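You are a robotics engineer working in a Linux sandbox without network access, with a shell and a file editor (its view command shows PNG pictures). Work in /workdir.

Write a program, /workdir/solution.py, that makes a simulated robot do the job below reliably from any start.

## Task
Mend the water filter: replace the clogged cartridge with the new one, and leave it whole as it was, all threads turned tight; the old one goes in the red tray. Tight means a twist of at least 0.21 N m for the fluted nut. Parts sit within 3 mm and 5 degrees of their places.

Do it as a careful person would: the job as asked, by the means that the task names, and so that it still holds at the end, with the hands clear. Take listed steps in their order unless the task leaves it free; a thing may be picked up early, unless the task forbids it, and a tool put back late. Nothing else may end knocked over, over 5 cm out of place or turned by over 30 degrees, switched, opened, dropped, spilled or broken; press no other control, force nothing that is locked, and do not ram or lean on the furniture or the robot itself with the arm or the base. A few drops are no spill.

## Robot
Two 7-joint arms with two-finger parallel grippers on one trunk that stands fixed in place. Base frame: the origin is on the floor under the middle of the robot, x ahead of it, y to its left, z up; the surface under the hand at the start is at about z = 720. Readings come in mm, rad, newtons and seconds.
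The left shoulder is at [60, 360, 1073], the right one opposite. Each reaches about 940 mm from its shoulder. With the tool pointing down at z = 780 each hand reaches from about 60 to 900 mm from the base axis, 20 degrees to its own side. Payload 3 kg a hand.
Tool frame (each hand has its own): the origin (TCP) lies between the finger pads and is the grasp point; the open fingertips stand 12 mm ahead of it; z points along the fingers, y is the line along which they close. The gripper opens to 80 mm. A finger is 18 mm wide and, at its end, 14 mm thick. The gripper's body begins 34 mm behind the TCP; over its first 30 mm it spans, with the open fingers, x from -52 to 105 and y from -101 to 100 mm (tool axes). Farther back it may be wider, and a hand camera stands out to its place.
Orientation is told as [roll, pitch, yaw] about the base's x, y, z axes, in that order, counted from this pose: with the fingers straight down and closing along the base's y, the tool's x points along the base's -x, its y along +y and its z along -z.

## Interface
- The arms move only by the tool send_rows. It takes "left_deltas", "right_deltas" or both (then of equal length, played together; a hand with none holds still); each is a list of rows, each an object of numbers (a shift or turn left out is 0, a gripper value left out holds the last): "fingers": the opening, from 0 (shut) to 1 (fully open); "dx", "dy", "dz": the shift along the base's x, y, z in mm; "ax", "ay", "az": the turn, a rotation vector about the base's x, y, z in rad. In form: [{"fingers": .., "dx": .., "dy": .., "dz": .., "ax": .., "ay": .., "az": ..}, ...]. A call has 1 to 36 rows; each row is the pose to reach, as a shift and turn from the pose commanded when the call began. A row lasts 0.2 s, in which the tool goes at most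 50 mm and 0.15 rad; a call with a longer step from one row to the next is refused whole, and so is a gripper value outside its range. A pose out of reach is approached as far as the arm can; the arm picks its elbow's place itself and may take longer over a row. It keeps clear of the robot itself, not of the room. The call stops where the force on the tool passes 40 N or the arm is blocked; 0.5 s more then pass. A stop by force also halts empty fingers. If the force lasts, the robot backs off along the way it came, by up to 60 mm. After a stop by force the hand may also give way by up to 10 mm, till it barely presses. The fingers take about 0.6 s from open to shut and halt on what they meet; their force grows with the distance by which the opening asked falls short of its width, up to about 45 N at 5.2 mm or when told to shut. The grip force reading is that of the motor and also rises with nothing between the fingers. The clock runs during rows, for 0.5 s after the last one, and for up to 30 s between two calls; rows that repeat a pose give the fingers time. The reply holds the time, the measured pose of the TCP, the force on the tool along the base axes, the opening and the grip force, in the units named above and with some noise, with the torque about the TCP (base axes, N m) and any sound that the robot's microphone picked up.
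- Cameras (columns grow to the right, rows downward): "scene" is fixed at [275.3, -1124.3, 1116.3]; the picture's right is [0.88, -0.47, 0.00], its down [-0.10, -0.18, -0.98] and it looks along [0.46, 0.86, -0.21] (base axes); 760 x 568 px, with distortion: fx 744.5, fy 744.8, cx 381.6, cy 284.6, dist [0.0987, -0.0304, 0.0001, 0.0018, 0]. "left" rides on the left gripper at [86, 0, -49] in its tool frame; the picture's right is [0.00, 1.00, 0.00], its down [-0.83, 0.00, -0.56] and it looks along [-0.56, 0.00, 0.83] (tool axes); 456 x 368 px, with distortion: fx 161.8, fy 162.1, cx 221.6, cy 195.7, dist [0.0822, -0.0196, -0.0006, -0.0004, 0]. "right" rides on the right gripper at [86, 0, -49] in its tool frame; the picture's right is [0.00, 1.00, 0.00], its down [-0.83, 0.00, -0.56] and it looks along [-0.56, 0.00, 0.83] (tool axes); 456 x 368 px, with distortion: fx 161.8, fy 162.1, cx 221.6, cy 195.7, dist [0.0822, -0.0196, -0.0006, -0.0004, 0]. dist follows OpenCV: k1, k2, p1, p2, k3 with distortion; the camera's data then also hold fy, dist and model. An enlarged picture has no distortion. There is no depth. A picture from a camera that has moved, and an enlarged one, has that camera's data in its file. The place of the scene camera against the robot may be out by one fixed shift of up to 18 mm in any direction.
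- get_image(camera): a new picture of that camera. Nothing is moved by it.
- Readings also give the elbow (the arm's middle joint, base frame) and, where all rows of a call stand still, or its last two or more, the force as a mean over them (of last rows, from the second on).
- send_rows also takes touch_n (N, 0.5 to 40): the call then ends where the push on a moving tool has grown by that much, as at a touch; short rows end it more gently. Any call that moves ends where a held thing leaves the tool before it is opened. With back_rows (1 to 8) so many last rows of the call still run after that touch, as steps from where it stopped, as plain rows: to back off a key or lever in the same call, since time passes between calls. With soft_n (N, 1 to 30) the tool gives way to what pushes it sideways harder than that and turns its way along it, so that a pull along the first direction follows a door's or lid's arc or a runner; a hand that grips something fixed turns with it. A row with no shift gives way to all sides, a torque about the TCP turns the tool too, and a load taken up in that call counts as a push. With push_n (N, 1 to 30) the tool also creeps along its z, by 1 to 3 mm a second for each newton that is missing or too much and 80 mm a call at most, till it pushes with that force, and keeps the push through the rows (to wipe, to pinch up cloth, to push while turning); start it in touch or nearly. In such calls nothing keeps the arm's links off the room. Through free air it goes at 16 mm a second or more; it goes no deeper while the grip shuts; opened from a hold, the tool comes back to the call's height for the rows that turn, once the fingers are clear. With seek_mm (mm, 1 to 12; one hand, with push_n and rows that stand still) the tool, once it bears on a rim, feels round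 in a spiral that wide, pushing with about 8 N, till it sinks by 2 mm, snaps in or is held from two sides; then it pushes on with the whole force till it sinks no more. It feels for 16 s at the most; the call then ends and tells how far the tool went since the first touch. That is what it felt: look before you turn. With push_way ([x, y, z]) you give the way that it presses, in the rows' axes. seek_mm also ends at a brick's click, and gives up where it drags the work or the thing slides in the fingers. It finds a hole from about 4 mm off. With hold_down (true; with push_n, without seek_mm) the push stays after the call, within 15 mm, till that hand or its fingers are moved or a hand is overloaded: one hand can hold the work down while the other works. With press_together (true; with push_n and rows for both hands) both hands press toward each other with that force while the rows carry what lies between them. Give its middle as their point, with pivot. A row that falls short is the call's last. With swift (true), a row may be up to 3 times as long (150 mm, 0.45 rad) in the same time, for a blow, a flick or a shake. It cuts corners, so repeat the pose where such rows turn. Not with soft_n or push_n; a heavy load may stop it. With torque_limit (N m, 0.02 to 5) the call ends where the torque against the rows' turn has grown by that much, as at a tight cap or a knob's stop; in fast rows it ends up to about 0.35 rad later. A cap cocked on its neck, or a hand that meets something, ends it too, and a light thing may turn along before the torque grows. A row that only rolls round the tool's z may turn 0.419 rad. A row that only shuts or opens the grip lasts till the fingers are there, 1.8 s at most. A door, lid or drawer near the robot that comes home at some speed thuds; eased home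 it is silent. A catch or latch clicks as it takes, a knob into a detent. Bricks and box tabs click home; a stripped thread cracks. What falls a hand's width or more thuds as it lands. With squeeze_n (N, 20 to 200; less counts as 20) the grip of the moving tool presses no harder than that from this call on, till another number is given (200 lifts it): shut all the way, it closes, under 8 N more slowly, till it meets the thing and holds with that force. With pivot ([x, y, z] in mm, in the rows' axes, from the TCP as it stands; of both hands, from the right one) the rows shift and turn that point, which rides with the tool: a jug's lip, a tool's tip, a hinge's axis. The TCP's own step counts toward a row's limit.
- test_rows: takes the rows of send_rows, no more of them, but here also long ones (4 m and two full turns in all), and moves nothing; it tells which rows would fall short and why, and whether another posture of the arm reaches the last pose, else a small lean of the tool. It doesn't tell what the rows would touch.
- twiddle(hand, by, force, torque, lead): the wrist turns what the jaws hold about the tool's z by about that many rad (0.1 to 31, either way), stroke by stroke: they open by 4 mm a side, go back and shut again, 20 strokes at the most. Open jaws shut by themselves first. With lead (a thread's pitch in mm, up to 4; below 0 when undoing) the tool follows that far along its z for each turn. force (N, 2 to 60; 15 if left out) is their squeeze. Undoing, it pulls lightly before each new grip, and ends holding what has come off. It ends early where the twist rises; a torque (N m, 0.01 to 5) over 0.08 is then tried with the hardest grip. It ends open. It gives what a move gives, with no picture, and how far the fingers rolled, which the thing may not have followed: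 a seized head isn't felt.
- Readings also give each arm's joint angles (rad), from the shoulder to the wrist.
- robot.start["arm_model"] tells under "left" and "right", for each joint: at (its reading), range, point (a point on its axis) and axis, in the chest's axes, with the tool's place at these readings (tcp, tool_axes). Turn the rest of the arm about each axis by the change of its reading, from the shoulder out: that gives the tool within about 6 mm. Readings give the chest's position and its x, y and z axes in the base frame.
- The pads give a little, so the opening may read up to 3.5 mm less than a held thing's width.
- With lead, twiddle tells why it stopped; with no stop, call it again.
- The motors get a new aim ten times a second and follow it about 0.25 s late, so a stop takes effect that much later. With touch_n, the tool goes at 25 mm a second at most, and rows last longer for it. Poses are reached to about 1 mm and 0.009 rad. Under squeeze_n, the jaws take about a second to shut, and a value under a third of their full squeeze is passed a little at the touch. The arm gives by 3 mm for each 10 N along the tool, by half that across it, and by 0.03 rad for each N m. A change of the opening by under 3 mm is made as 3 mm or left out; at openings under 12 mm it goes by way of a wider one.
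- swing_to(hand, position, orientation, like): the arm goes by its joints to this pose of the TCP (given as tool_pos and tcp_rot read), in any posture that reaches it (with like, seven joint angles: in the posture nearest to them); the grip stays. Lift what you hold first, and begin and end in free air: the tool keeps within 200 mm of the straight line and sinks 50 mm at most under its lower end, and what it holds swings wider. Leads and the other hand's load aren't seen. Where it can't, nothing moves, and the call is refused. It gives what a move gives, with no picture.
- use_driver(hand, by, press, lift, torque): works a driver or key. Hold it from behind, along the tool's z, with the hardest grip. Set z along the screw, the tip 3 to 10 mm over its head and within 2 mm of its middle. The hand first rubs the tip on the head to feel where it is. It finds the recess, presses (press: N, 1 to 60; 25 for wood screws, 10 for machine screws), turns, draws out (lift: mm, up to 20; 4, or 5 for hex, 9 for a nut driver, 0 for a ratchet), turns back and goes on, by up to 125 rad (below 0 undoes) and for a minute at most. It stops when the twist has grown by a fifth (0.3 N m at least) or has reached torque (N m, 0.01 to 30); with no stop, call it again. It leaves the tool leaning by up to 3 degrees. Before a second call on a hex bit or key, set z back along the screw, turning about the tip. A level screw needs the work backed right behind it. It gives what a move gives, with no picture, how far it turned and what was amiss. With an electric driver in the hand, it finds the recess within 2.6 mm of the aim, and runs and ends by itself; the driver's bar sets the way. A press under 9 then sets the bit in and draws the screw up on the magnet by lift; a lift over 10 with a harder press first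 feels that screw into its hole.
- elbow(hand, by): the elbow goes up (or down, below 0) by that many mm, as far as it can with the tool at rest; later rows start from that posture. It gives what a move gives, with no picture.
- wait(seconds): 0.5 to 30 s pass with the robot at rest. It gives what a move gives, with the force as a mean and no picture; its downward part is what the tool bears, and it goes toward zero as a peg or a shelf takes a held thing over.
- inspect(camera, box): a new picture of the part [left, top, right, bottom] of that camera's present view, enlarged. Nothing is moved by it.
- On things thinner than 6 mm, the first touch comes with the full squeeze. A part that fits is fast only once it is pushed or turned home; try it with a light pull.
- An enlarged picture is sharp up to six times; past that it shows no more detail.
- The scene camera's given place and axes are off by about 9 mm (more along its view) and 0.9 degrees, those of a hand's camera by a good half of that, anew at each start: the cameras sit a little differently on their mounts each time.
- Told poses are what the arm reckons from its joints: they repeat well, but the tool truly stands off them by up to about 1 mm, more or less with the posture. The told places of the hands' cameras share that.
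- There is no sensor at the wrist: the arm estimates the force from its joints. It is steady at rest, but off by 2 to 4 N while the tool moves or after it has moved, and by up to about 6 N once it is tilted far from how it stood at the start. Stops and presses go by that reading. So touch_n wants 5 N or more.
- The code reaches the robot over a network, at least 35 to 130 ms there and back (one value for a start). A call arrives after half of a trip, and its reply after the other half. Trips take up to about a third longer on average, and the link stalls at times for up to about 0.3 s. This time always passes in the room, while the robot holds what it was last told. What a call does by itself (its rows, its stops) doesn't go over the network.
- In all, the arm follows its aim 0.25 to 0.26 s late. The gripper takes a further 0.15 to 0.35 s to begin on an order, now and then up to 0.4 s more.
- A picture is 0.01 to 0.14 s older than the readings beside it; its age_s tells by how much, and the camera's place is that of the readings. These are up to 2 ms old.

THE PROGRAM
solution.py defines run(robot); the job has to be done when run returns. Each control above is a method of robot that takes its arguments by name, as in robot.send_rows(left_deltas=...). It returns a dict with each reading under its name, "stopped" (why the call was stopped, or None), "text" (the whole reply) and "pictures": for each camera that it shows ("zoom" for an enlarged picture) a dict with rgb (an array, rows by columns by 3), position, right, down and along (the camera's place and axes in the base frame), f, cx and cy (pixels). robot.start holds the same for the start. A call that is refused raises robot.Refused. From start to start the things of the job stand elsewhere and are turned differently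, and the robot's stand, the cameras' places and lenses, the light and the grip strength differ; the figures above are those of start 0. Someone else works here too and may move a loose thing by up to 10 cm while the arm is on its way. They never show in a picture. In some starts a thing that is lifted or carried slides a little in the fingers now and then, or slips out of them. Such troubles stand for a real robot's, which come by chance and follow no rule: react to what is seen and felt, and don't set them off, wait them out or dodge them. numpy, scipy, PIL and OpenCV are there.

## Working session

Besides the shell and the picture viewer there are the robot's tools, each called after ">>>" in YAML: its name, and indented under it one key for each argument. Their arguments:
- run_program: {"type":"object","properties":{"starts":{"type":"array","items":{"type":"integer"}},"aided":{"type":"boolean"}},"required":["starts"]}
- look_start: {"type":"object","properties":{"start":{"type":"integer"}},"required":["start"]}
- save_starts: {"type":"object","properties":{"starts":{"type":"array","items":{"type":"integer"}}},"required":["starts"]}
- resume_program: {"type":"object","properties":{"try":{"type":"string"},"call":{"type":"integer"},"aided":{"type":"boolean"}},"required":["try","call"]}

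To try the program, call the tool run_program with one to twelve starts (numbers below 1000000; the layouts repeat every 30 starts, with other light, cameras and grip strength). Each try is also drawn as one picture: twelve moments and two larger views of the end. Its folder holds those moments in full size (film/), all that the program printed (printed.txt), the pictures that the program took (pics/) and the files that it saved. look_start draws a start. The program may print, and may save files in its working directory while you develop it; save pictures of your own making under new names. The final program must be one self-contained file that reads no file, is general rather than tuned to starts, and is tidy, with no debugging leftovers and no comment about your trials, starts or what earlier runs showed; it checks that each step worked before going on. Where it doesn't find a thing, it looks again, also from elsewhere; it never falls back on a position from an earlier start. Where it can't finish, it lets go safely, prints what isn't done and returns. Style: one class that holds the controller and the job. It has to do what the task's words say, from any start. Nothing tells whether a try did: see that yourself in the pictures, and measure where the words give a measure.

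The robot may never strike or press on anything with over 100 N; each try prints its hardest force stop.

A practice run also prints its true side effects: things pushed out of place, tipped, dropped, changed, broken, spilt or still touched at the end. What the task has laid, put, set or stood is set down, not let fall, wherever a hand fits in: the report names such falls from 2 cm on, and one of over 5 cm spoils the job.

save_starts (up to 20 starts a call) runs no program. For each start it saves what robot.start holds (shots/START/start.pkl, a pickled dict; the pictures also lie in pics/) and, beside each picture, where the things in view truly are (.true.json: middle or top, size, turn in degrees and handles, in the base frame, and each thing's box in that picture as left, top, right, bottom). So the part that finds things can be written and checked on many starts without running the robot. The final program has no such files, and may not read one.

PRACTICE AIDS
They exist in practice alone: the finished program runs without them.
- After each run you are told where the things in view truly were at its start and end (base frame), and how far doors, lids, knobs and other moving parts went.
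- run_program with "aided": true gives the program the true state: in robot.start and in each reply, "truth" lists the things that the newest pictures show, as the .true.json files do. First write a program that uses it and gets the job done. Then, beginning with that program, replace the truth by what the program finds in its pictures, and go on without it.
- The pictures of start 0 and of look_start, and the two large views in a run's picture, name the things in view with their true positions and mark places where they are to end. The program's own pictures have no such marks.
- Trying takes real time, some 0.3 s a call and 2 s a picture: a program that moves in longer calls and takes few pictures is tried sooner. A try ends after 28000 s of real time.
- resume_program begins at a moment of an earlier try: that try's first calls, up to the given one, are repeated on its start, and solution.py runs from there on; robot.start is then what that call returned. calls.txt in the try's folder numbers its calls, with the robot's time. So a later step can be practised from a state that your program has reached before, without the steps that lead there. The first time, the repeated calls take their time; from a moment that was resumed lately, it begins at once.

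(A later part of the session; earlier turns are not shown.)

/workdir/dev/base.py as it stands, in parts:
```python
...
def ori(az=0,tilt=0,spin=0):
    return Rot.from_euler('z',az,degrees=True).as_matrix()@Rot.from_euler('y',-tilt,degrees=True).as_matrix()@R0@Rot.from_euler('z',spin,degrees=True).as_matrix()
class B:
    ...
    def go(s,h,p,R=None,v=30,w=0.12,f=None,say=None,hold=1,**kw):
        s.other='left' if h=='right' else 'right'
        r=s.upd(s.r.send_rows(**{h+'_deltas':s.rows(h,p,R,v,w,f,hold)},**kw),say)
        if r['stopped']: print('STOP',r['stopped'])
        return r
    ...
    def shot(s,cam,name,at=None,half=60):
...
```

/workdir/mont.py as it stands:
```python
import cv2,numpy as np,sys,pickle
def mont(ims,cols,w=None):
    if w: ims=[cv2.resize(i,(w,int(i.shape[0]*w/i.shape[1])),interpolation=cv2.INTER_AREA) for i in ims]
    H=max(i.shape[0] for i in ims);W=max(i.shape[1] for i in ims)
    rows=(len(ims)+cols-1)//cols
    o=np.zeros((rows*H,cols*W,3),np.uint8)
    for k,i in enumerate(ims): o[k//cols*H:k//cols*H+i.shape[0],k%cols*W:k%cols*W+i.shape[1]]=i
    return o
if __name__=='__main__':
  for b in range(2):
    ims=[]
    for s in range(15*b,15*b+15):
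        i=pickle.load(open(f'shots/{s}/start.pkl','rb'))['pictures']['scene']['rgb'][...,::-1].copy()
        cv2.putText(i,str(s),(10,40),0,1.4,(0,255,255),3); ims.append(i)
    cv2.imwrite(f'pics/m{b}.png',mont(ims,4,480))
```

View /workdir/pics/v.png

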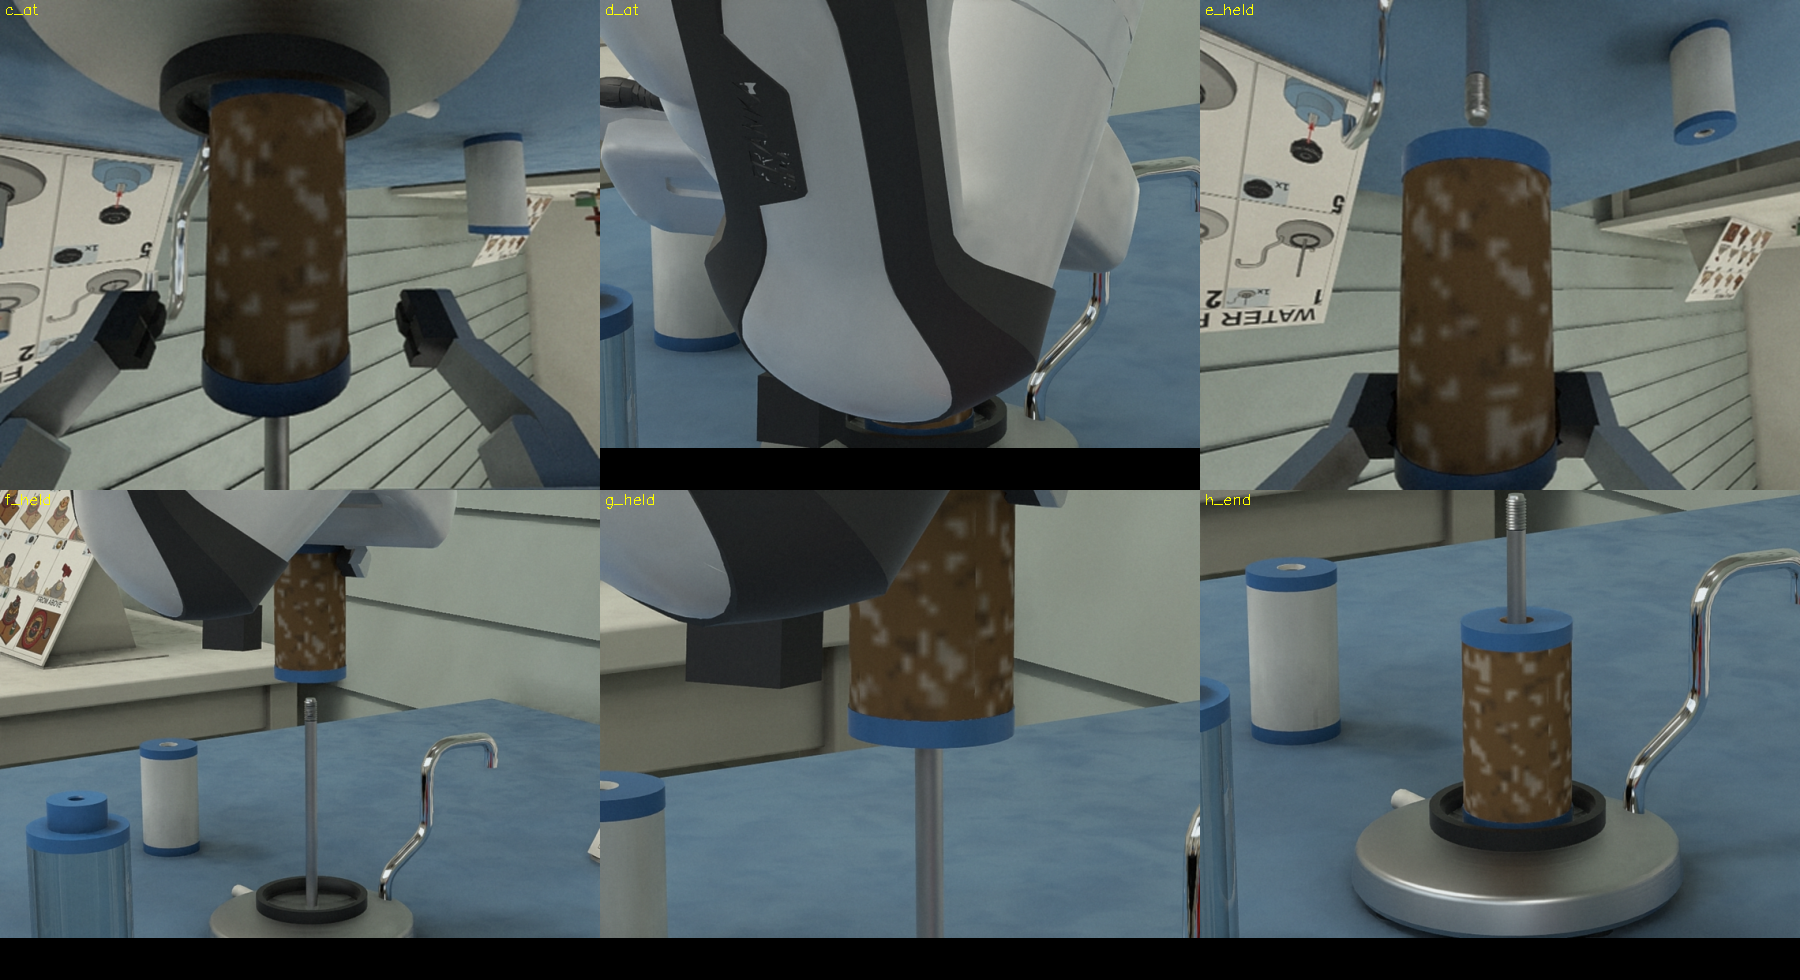

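```bash
cd /workdir; cat > dev/rect.py <<'E'
import numpy as np,cv2,pickle,sys
sys.path.insert(0,'/workdir')
from mont import mont
def proj(p,X):
    M=np.array([p['right'],p['down'],p['along']]); q=(X-p['position'])@M.T
    z=np.maximum(q[...,2],1e-3); x=q[...,0]/z; y=q[...,1]/z
    if 'dist' in p:
        k1,k2,p1,p2,k3=p['dist']; r=np.minimum(x*x+y*y,3.5); g=1+k1*r+k2*r*r
        x,y=x*g+2*p1*x*y+p2*(r+2*x*x),y*g+p1*(r+2*y*y)+2*p2*x*y
    return np.stack([p['cx']+p['f']*x,p['cy']+p.get('fy',p['f'])*y],-1)
if __name__=='__main__':
    xs=np.arange(1200,350,-4.); ys=np.arange(650,-750,-4.)
    X=np.stack([*np.meshgrid(xs,ys,indexing='ij'),np.full((len(xs),len(ys)),720.)],-1)
    ims=[]
    for s in range(30):
        d=pickle.load(open(f'/workdir/shots/{s}/start.pkl','rb')); o=[]
        for c in('left','right'):
            p=d['pictures'][c]; u=proj(p,X).astype(np.float32)
            o.append(cv2.remap(p['rgb'][...,::-1],u[...,0],u[...,1],cv2.INTER_LINEAR))
        m=(d['left_tool_pos'][1]+d['right_tool_pos'][1])/2
        i=np.where((X[...,1:2]>m),o[0],o[1]).copy()
        for sh in(360,-360): cv2.circle(i,(int((650-sh)/4),int((1200-60)/4)),int(780/4),(0,255,255),1)
        for x in (500,): cv2.line(i,(0,(1200-x)//4),(400,(1200-x)//4),(0,255,0),1)
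        cv2.putText(i,str(s),(4,20),0,0.7,(0,255,255),2); ims.append(i)
    cv2.imwrite('/workdir/pics/v.png',mont(ims,5))
E
python3 dev/rect.py
```

```text
(no output)
```

View /workdir/pics/v.png

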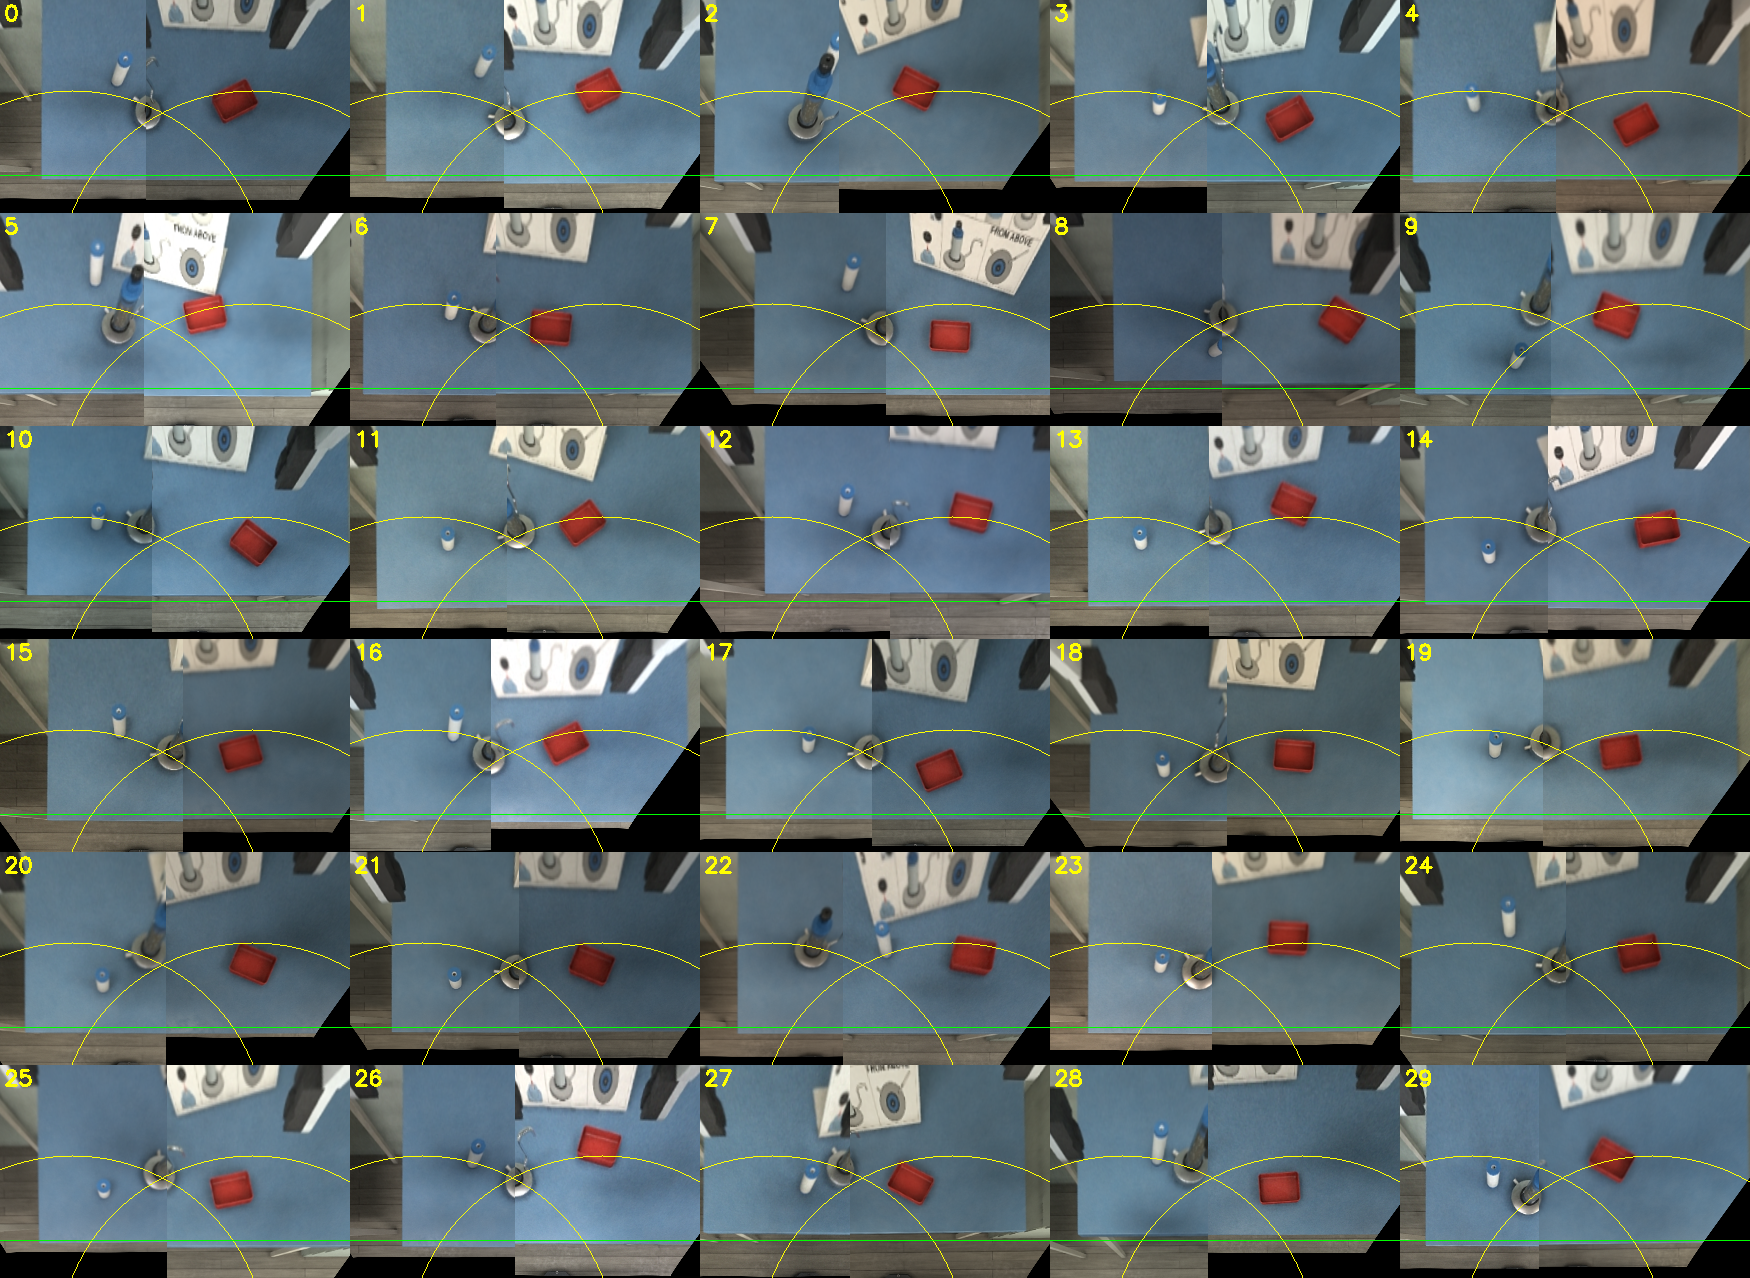

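```bash
cd /workdir; cat > dev/collect1.py <<'E'
SH={'left':np.array([60,360.]),'right':np.array([60,-360.])}
def run(robot):
    b=B(robot); Z=np.array([0,0,1.])
    c=np.array(b.T['fluted nut']['centre']); c[2]=720
    n=np.array(b.T['new cartridge']['centre']); n[2]=720
    json.dump(b.T,open('truth.json','w'))
    h=min(SH,key=lambda k:np.linalg.norm(c[:2]-SH[k])); o='left' if h=='right' else 'right'; sg=1 if h=='right' else -1
    rad=lambda h,p:np.degrees(np.arctan2(*(p[:2]-SH[h])[::-1]))
    loc=lambda az,v:Rot.from_euler('z',az,degrees=True).apply(v)
    b.go(o,[480,400*sg,1080],ori(0),v=45)
    a=rad(h,c)
    for k,(d,yaw,tilt) in enumerate((((-20,0,290),0,0),((-20,35,235),-70,0),((-10,0,205),0,0),((-20,-30,235),80,0),((-30,0,240),150,0),((-45,30,230),0,40))):
        if k==5: b.go(h,c+loc(a,(-45,30,260)),ori(a),v=45,w=.145)
        b.go(h,c+loc(a,d),ori(a+sg*yaw,tilt),v=45,w=.145)
        b.shot(h,f'cal{k}',c+Z*130,62)
        if k==0: b.shot(h,'wide',c+Z*60,170)
    print(b.last[h+'_joint angles'])
    if h=='right':
        b.go(h,c+loc(a,(-45,30,300)),ori(a),v=45); b.go(h,[480,-400,1080],ori(0),v=45); h='left'
    a=rad(h,n)
    b.go(h,n+loc(a,(-90,0,260)),ori(a,30),v=45)
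    b.go(h,n+loc(a,(-60,0,200)),ori(a,50),v=30,say='new')
    b.shot(h,'new',n+Z*45,75)
    b.shot(h,'newfull')
E
cat dev/base.py dev/collect1.py > solution.py
```

```text
(no output)
```

>>> run_program:
  starts: [0,2,5,7,8,9,12,13,16,19,22,26]
  aided: true

```text
start 0: the program ran to its end; ended at 24 s after 19 calls; force stops 0; side effects: none; picture: runs/010_start0/film.png
truly, at the start (base frame, mm): water filter base middle [756.0, 48.0, 802.0], turned -88.0 degrees; new cartridge middle [869.0, 198.0, 762.0], turned 126.0 degrees; sealing cap middle [742.0, 68.0, 840.0], turned -88.0 degrees; clear filter housing middle [742.0, 68.0, 810.0], turned -88.0 degrees; fluted nut middle [742.0, 68.0, 880.0], turned -88.0 degrees; clogged cartridge middle [742.0, 68.0, 790.0], turned -88.0 degrees; scrap top [787.0, -285.0, 724.0], turned -63.0 degrees; red tray middle [787.0, -285.0, 735.0], turned -63.0 degrees
truly, at the end (base frame, mm): water filter base middle [756.0, 48.0, 802.0], turned -88.0 degrees; new cartridge middle [869.0, 198.0, 762.0], turned 126.0 degrees; sealing cap middle [742.0, 68.0, 840.0], turned -88.0 degrees; clear filter housing middle [742.0, 68.0, 810.0], turned -88.0 degrees; fluted nut middle [742.0, 68.0, 880.0], turned -88.0 degrees; clogged cartridge middle [742.0, 68.0, 790.0], turned -88.0 degrees; scrap top [787.0, -285.0, 724.0], turned -63.0 degrees
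[0.244, 0.452, 0.093, 2.086, -0.169, -0.094, 0.084]
-- new 
 clock: 24.4 | tool_pos: [810.3, 208.9, 919.8] | tcp_rot: [0.002, -0.876, -0.204] | ft_force: [-1.9, -1.9, -0.3] | finger_gap: 80.0 | grasp_force: 0.0 | joint angles: [0.222, 0.712, -0.058, 1.841, -0.145, -0.288, 0.152]

start 2: the program ran to its end; ended at 26 s after 19 calls; force stops 0; side effects: none; picture: runs/010_start2/film.png
truly, at the start (base frame, mm): water filter base middle [690.0, 226.0, 802.0], turned -147.0 degrees; new cartridge middle [885.0, 171.0, 762.0], turned -115.0 degrees; sealing cap middle [700.0, 248.0, 840.0], turned -147.0 degrees; clear filter housing middle [700.0, 248.0, 810.0], turned -147.0 degrees; fluted nut middle [700.0, 248.0, 880.0], turned -147.0 degrees; clogged cartridge middle [700.0, 248.0, 790.0], turned -147.0 degrees; scrap top [833.0, -208.0, 724.0], turned -117.0 degrees
truly, at the end (base frame, mm): water filter base middle [690.0, 226.0, 802.0], turned -147.0 degrees; new cartridge middle [885.0, 171.0, 762.0], turned -115.0 degrees; clear filter housing middle [700.0, 248.0, 810.0], turned -147.0 degrees; fluted nut middle [700.0, 248.0, 880.0], turned -147.0 degrees; clogged cartridge middle [700.0, 248.0, 790.0], turned -147.0 degrees; scrap top [833.0, -208.0, 724.0], turned -117.0 degrees; red tray middle [833.0, -208.0, 735.0], turned -117.0 degrees
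[-0.061, 0.257, 0.176, 2.421, -0.016, -0.227, -0.061]
-- new 
 clock: 25.6 | tool_pos: [827.1, 184.3, 919.7] | tcp_rot: [0.0, -0.876, -0.227] | ft_force: [1.2, 0.1, 2.0] | finger_gap: 80.0 | grasp_force: 0.0 | joint angles: [0.223, 0.759, -0.002, 1.747, -0.019, -0.241, 0.017]

start 5: the program ran to its end; ended at 25 s after 19 calls; force stops 0; side effects: none; picture: runs/010_start5/film.png
truly, at the start (base frame, mm): water filter base middle [741.0, 154.0, 802.0], turned -106.0 degrees; new cartridge middle [927.0, 265.0, 762.0], turned 29.0 degrees; sealing cap middle [734.0, 177.0, 840.0], turned -106.0 degrees; clear filter housing middle [734.0, 177.0, 810.0], turned -106.0 degrees; fluted nut middle [734.0, 177.0, 880.0], turned -106.0 degrees; clogged cartridge middle [734.0, 177.0, 790.0], turned -106.0 degrees; scrap top [790.0, -169.0, 724.0], turned -77.0 degrees
truly, at the end (base frame, mm): water filter base middle [741.0, 154.0, 802.0], turned -106.0 degrees; new cartridge middle [927.0, 265.0, 762.0], turned 29.0 degrees; sealing cap middle [734.0, 177.0, 840.0], turned -106.0 degrees; clear filter housing middle [734.0, 177.0, 810.0], turned -106.0 degrees; fluted nut middle [734.0, 177.0, 880.0], turned -106.0 degrees; clogged cartridge middle [734.0, 177.0, 790.0], turned -106.0 degrees; scrap top [790.0, -169.0, 724.0], turned -77.0 degrees; leaflet middle [1023.0, -29.0, 853.0], turned -105.0 degrees
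[0.101, 0.358, 0.096, 2.25, -0.126, -0.164, 0.044]
-- new 
 clock: 24.6 | tool_pos: [867.4, 271.2, 920.5] | tcp_rot: [0.003, -0.876, -0.117] | ft_force: [1.7, 1.5, -1.6] | finger_gap: 80.0 | grasp_force: 0.0 | joint angles: [0.103, 0.824, -0.014, 1.621, -0.124, -0.182, 0.115]

start 7: the program ran to its end; ended at 32 s after 21 calls; force stops 0; side effects: none; picture: runs/010_start7/film.png
truly, at the start (base frame, mm): water filter base middle [749.0, -76.0, 802.0], turned -75.0 degrees; new cartridge middle [911.0, 72.0, 762.0], turned 148.0 degrees; sealing cap middle [731.0, -60.0, 840.0], turned -75.0 degrees; clear filter housing middle [731.0, -60.0, 810.0], turned -75.0 degrees; fluted nut middle [731.0, -60.0, 880.0], turned -75.0 degrees; clogged cartridge middle [731.0, -60.0, 790.0], turned -75.0 degrees; scrap top [704.0, -343.0, 724.0], turned -93.0 degrees; red tray middle [704.0, -343.0, 735.0], turned -93.0 degrees
truly, at the end (base frame, mm): water filter base middle [749.0, -76.0, 802.0], turned -75.0 degrees; new cartridge middle [911.0, 72.0, 762.0], turned 148.0 degrees; sealing cap middle [731.0, -60.0, 840.0], turned -75.0 degrees; clear filter housing middle [731.0, -60.0, 810.0], turned -75.0 degrees; fluted nut middle [731.0, -60.0, 880.0], turned -75.0 degrees; clogged cartridge middle [731.0, -60.0, 790.0], turned -75.0 degrees; scrap top [704.0, -343.0, 724.0], turned -93.0 degrees; red tray middle [704.0, -343.0, 735.0], turned -93.0 degrees
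[0.504, 0.436, -0.103, 2.096, -0.4, -0.091, 0.415]
-- new 
 clock: 31.5 | tool_pos: [854.8, 91.4, 920.0] | tcp_rot: [0.0, -0.873, -0.323] | ft_force: [0.3, 3.3, 0.3] | finger_gap: 80.0 | grasp_force: 0.0 | joint angles: [0.319, 0.897, -0.007, 1.478, -0.093, -0.106, 0.089]

start 8: the program ran to its end; ended at 31 s after 21 calls; force stops 0; side effects: none; picture: runs/010_start8/film.png
truly, at the start (base frame, mm): water filter base middle [797.0, -57.0, 802.0], turned -65.0 degrees; new cartridge middle [643.0, 1.0, 762.0], turned 7.0 degrees; sealing cap middle [776.0, -44.0, 840.0], turned -65.0 degrees; clear filter housing middle [776.0, -44.0, 810.0], turned -65.0 degrees; fluted nut middle [776.0, -44.0, 880.0], turned -65.0 degrees; clogged cartridge middle [776.0, -44.0, 790.0], turned -65.0 degrees; scrap top [763.0, -513.0, 724.0], turned -126.0 degrees
truly, at the end (base frame, mm): water filter base middle [797.0, -57.0, 802.0], turned -65.0 degrees; new cartridge middle [643.0, 1.0, 762.0], turned 7.0 degrees; sealing cap middle [776.0, -44.0, 840.0], turned -65.0 degrees; clear filter housing middle [776.0, -44.0, 810.0], turned -65.0 degrees; fluted nut middle [776.0, -44.0, 880.0], turned -65.0 degrees; clogged cartridge middle [776.0, -44.0, 790.0], turned -65.0 degrees; scrap top [763.0, -513.0, 724.0], turned -126.0 degrees
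[0.431, 0.546, -0.021, 1.915, -0.358, -0.026, 0.367]
-- new 
 clock: 30.8 | tool_pos: [592.3, 32.3, 920.3] | tcp_rot: [0.005, -0.878, -0.555] | ft_force: [1.6, -2.2, 1.1] | finger_gap: 80.0 | grasp_force: 0.0 | joint angles: [0.747, 0.454, -0.234, 2.374, -0.141, -0.559, 0.185]

start 9: the program ran to its end; ended at 27 s after 19 calls; force stops 0; side effects: none; picture: runs/010_start9/film.png
truly, at the start (base frame, mm): water filter base middle [816.0, 94.0, 802.0], turned -97.0 degrees; new cartridge middle [600.0, 198.0, 762.0], turned -101.0 degrees; sealing cap middle [805.0, 116.0, 840.0], turned -97.0 degrees; clear filter housing middle [805.0, 116.0, 810.0], turned -97.0 degrees; fluted nut middle [805.0, 116.0, 880.0], turned -97.0 degrees; clogged cartridge middle [805.0, 116.0, 790.0], turned -97.0 degrees; scrap top [763.0, -204.0, 724.0], turned -111.0 degrees; red tray middle [763.0, -204.0, 735.0], turned -111.0 degrees
truly, at the end (base frame, mm): water filter base middle [816.0, 94.0, 802.0], turned -97.0 degrees; new cartridge middle [600.0, 198.0, 762.0], turned -101.0 degrees; sealing cap middle [805.0, 116.0, 840.0], turned -97.0 degrees; clear filter housing middle [805.0, 116.0, 810.0], turned -97.0 degrees; fluted nut middle [805.0, 116.0, 880.0], turned -97.0 degrees; clogged cartridge middle [805.0, 116.0, 790.0], turned -97.0 degrees; scrap top [763.0, -204.0, 724.0], turned -111.0 degrees
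[0.15, 0.552, 0.112, 1.915, -0.18, -0.017, 0.086]
-- new 
 clock: 26.9 | tool_pos: [542.1, 215.0, 920.7] | tcp_rot: [-0.002, -0.871, -0.29] | ft_force: [-1.0, -0.1, 0.9] | finger_gap: 80.0 | grasp_force: 0.0 | joint angles: [-1.189, -0.934, 1.695, 2.573, 2.443, 0.628, -1.646]

start 12: the program ran to its end; ended at 31 s after 21 calls; force stops 0; side effects: none; picture: runs/010_start12/film.png
truly, at the start (base frame, mm): water filter base middle [762.0, -116.0, 802.0], turned -131.0 degrees; new cartridge middle [859.0, 78.0, 762.0], turned -143.0 degrees; sealing cap middle [765.0, -92.0, 840.0], turned -131.0 degrees; clear filter housing middle [765.0, -92.0, 810.0], turned -131.0 degrees; fluted nut middle [765.0, -92.0, 880.0], turned -131.0 degrees; clogged cartridge middle [765.0, -92.0, 790.0], turned -131.0 degrees; scrap top [831.0, -425.0, 724.0], turned -105.0 degrees
truly, at the end (base frame, mm): water filter base middle [762.0, -116.0, 802.0], turned -131.0 degrees; new cartridge middle [859.0, 78.0, 762.0], turned -143.0 degrees; sealing cap middle [765.0, -92.0, 840.0], turned -131.0 degrees; clear filter housing middle [765.0, -92.0, 810.0], turned -131.0 degrees; fluted nut middle [765.0, -92.0, 880.0], turned -131.0 degrees; clogged cartridge middle [765.0, -92.0, 790.0], turned -131.0 degrees; scrap top [831.0, -425.0, 724.0], turned -105.0 degrees
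[0.424, 0.482, -0.066, 2.025, -0.33, -0.068, 0.347]
-- new 
 clock: 31.0 | tool_pos: [802.6, 98.4, 920.0] | tcp_rot: [0.0, -0.871, -0.34] | ft_force: [-0.6, -1.3, -1.6] | finger_gap: 80.0 | grasp_force: 0.0 | joint angles: [0.339, 0.759, -0.003, 1.745, -0.023, -0.232, 0.021]

start 13: the program ran to its end; ended at 32 s after 21 calls; force stops 0; side effects: none; picture: runs/010_start13/film.png
truly, at the start (base frame, mm): water filter base middle [805.0, -16.0, 802.0], turned -38.0 degrees; new cartridge middle [721.0, 289.0, 762.0], turned -176.0 degrees; sealing cap middle [781.0, -14.0, 840.0], turned -38.0 degrees; clear filter housing middle [781.0, -14.0, 810.0], turned -38.0 degrees; fluted nut middle [781.0, -14.0, 880.0], turned -38.0 degrees; clogged cartridge middle [781.0, -14.0, 790.0], turned -38.0 degrees; scrap top [865.0, -314.0, 724.0], turned -114.0 degrees
truly, at the end (base frame, mm): water filter base middle [805.0, -16.0, 802.0], turned -38.0 degrees; new cartridge middle [721.0, 289.0, 762.0], turned -176.0 degrees; sealing cap middle [781.0, -14.0, 840.0], turned -38.0 degrees; clear filter housing middle [781.0, -14.0, 810.0], turned -38.0 degrees; fluted nut middle [781.0, -14.0, 880.0], turned -38.0 degrees; clogged cartridge middle [781.0, -14.0, 790.0], turned -38.0 degrees; scrap top [865.0, -314.0, 724.0], turned -114.0 degrees
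[0.447, 0.586, 0.009, 1.838, -0.302, 0.026, 0.304]
-- new 
 clock: 32.0 | tool_pos: [661.0, 295.2, 919.6] | tcp_rot: [0.0, -0.876, -0.112] | ft_force: [-1.4, 1.8, -1.2] | finger_gap: 80.0 | grasp_force: 0.0 | joint angles: [1.354, 0.766, -1.18, 2.215, 2.382, 0.447, -1.772]

start 16: the program ran to its end; ended at 24 s after 19 calls; force stops 0; side effects: none; picture: runs/010_start16/film.png
truly, at the start (base frame, mm): water filter base middle [738.0, 74.0, 802.0], turned -109.0 degrees; new cartridge middle [816.0, 236.0, 762.0], turned -128.0 degrees; sealing cap middle [733.0, 98.0, 840.0], turned -109.0 degrees; clear filter housing middle [733.0, 98.0, 810.0], turned -109.0 degrees; fluted nut middle [733.0, 98.0, 880.0], turned -109.0 degrees; clogged cartridge middle [733.0, 98.0, 790.0], turned -109.0 degrees; scrap top [783.0, -202.0, 724.0], turned -63.0 degrees; red tray middle [783.0, -202.0, 735.0], turned -63.0 degrees
truly, at the end (base frame, mm): water filter base middle [738.0, 74.0, 802.0], turned -109.0 degrees; new cartridge middle [816.0, 236.0, 762.0], turned -128.0 degrees; sealing cap middle [733.0, 98.0, 840.0], turned -109.0 degrees; clear filter housing middle [733.0, 98.0, 810.0], turned -109.0 degrees; fluted nut middle [733.0, 98.0, 880.0], turned -109.0 degrees; clogged cartridge middle [733.0, 98.0, 790.0], turned -109.0 degrees; scrap top [783.0, -202.0, 724.0], turned -63.0 degrees
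[0.211, 0.408, 0.082, 2.161, -0.211, -0.12, 0.12]
-- new 
 clock: 24.2 | tool_pos: [756.6, 246.4, 919.2] | tcp_rot: [0.009, -0.873, -0.173] | ft_force: [0.4, -0.9, -0.6] | finger_gap: 80.0 | grasp_force: 0.1 | joint angles: [0.279, 0.595, -0.175, 2.079, -0.208, -0.41, 0.241]

start 19: the program ran to its end; ended at 27 s after 19 calls; force stops 0; side effects: none; picture: runs/010_start19/film.png
truly, at the start (base frame, mm): water filter base middle [803.0, 74.0, 802.0], turned -34.0 degrees; new cartridge middle [744.0, 272.0, 762.0], turned 27.0 degrees; sealing cap middle [779.0, 74.0, 840.0], turned -34.0 degrees; clear filter housing middle [779.0, 74.0, 810.0], turned -34.0 degrees; fluted nut middle [779.0, 74.0, 880.0], turned -34.0 degrees; clogged cartridge middle [779.0, 74.0, 790.0], turned -34.0 degrees; scrap top [741.0, -222.0, 724.0], turned -82.0 degrees; red tray middle [741.0, -222.0, 735.0], turned -82.0 degrees
truly, at the end (base frame, mm): water filter base middle [803.0, 74.0, 802.0], turned -34.0 degrees; new cartridge middle [744.0, 272.0, 762.0], turned 27.0 degrees; sealing cap middle [779.0, 74.0, 840.0], turned -34.0 degrees; clear filter housing middle [779.0, 74.0, 810.0], turned -34.0 degrees; fluted nut middle [779.0, 74.0, 880.0], turned -34.0 degrees; clogged cartridge middle [779.0, 74.0, 790.0], turned -34.0 degrees; scrap top [741.0, -222.0, 724.0], turned -82.0 degrees
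[0.234, 0.525, 0.089, 1.962, -0.15, -0.042, 0.066]
-- new 
 clock: 26.5 | tool_pos: [684.6, 279.1, 919.9] | tcp_rot: [-0.005, -0.866, -0.126] | ft_force: [-0.6, -2.2, 0.8] | finger_gap: 79.9 | grasp_force: 0.0 | joint angles: [0.255, 0.452, -0.159, 2.358, -0.119, -0.534, 0.147]

start 22: the program ran to its end; ended at 27 s after 19 calls; force stops 0; side effects: none; picture: runs/010_start22/film.png
truly, at the start (base frame, mm): water filter base middle [803.0, 180.0, 802.0], turned -126.0 degrees; new cartridge middle [795.0, -86.0, 762.0], turned 79.0 degrees; sealing cap middle [804.0, 204.0, 840.0], turned -126.0 degrees; clear filter housing middle [804.0, 204.0, 810.0], turned -126.0 degrees; fluted nut middle [804.0, 204.0, 880.0], turned -126.0 degrees; clogged cartridge middle [804.0, 204.0, 790.0], turned -126.0 degrees; scrap top [769.0, -412.0, 724.0], turned -100.0 degrees
truly, at the end (base frame, mm): water filter base middle [803.0, 180.0, 802.0], turned -126.0 degrees; new cartridge middle [795.0, -86.0, 762.0], turned 79.0 degrees; sealing cap middle [804.0, 204.0, 840.0], turned -126.0 degrees; clear filter housing middle [804.0, 204.0, 810.0], turned -126.0 degrees; clogged cartridge middle [804.0, 204.0, 790.0], turned -126.0 degrees; scrap top [769.0, -412.0, 724.0], turned -100.0 degrees; leaflet middle [1052.0, -214.0, 853.0], turned -74.0 degrees; red tray middle [769.0, -412.0, 735.0], turned -100.0 degrees
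[0.075, 0.494, 0.077, 2.014, -0.108, -0.059, 0.04]
-- new 
 clock: 27.1 | tool_pos: [743.6, -54.8, 919.6] | tcp_rot: [-0.005, -0.876, -0.541] | ft_force: [2.6, 0.5, 3.0] | finger_gap: 80.1 | grasp_force: 0.1 | joint angles: [0.552, 0.792, -0.052, 1.677, -0.241, -0.211, 0.248]

start 26: the program ran to its end; ended at 31 s after 21 calls; force stops 0; side effects: none; picture: runs/010_start26/film.png
truly, at the start (base frame, mm): water filter base middle [738.0, -39.0, 802.0], turned -98.0 degrees; new cartridge middle [812.0, 169.0, 762.0], turned 134.0 degrees; sealing cap middle [728.0, -17.0, 840.0], turned -98.0 degrees; clear filter housing middle [728.0, -17.0, 810.0], turned -98.0 degrees; fluted nut middle [728.0, -17.0, 880.0], turned -98.0 degrees; clogged cartridge middle [728.0, -17.0, 790.0], turned -98.0 degrees; scrap top [857.0, -341.0, 724.0], turned -106.0 degrees
truly, at the end (base frame, mm): water filter base middle [738.0, -39.0, 802.0], turned -98.0 degrees; new cartridge middle [812.0, 169.0, 762.0], turned 134.0 degrees; sealing cap middle [728.0, -17.0, 840.0], turned -98.0 degrees; clear filter housing middle [728.0, -17.0, 810.0], turned -98.0 degrees; fluted nut middle [728.0, -17.0, 880.0], turned -98.0 degrees; clogged cartridge middle [728.0, -17.0, 790.0], turned -98.0 degrees; scrap top [857.0, -341.0, 724.0], turned -106.0 degrees
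[0.524, 0.471, -0.072, 2.033, -0.447, -0.072, 0.459]
-- new 
 clock: 31.1 | tool_pos: [753.6, 183.9, 920.5] | tcp_rot: [0.005, -0.876, -0.256] | ft_force: [1.7, 1.9, -0.4] | finger_gap: 80.0 | grasp_force: 0.1 | joint angles: [0.276, 0.606, -0.044, 2.049, -0.061, -0.389, 0.065]
```

```bash
cd /workdir; ls -ld --time-style=full-iso runs/*/ | tail -12 | awk '{print $7,$9}'
```

```text
10:18:06.905303592 runs/010_start0/
10:18:11.213303774 runs/010_start12/
10:17:58.881303254 runs/010_start13/
10:18:06.481303574 runs/010_start16/
10:17:55.924277897 runs/010_start19/
10:18:08.401303655 runs/010_start2/
10:17:54.485303068 runs/010_start22/
10:17:59.069303262 runs/010_start26/
10:17:44.589302651 runs/010_start5/
10:17:48.037302796 runs/010_start7/
10:17:47.161302759 runs/010_start8/
10:17:45.817302703 runs/010_start9/
```

```bash
cd /workdir; python3 - <<'E'
import cv2
from mont import mont
ims=[cv2.imread(f'runs/010_start{s}/{n}.png') for s in (0,8,16) for n in('wide','cal1','cal2','cal5','new')]
cv2.imwrite('pics/v.png',mont(ims,5,380))
E
```

```text
(no output)
```

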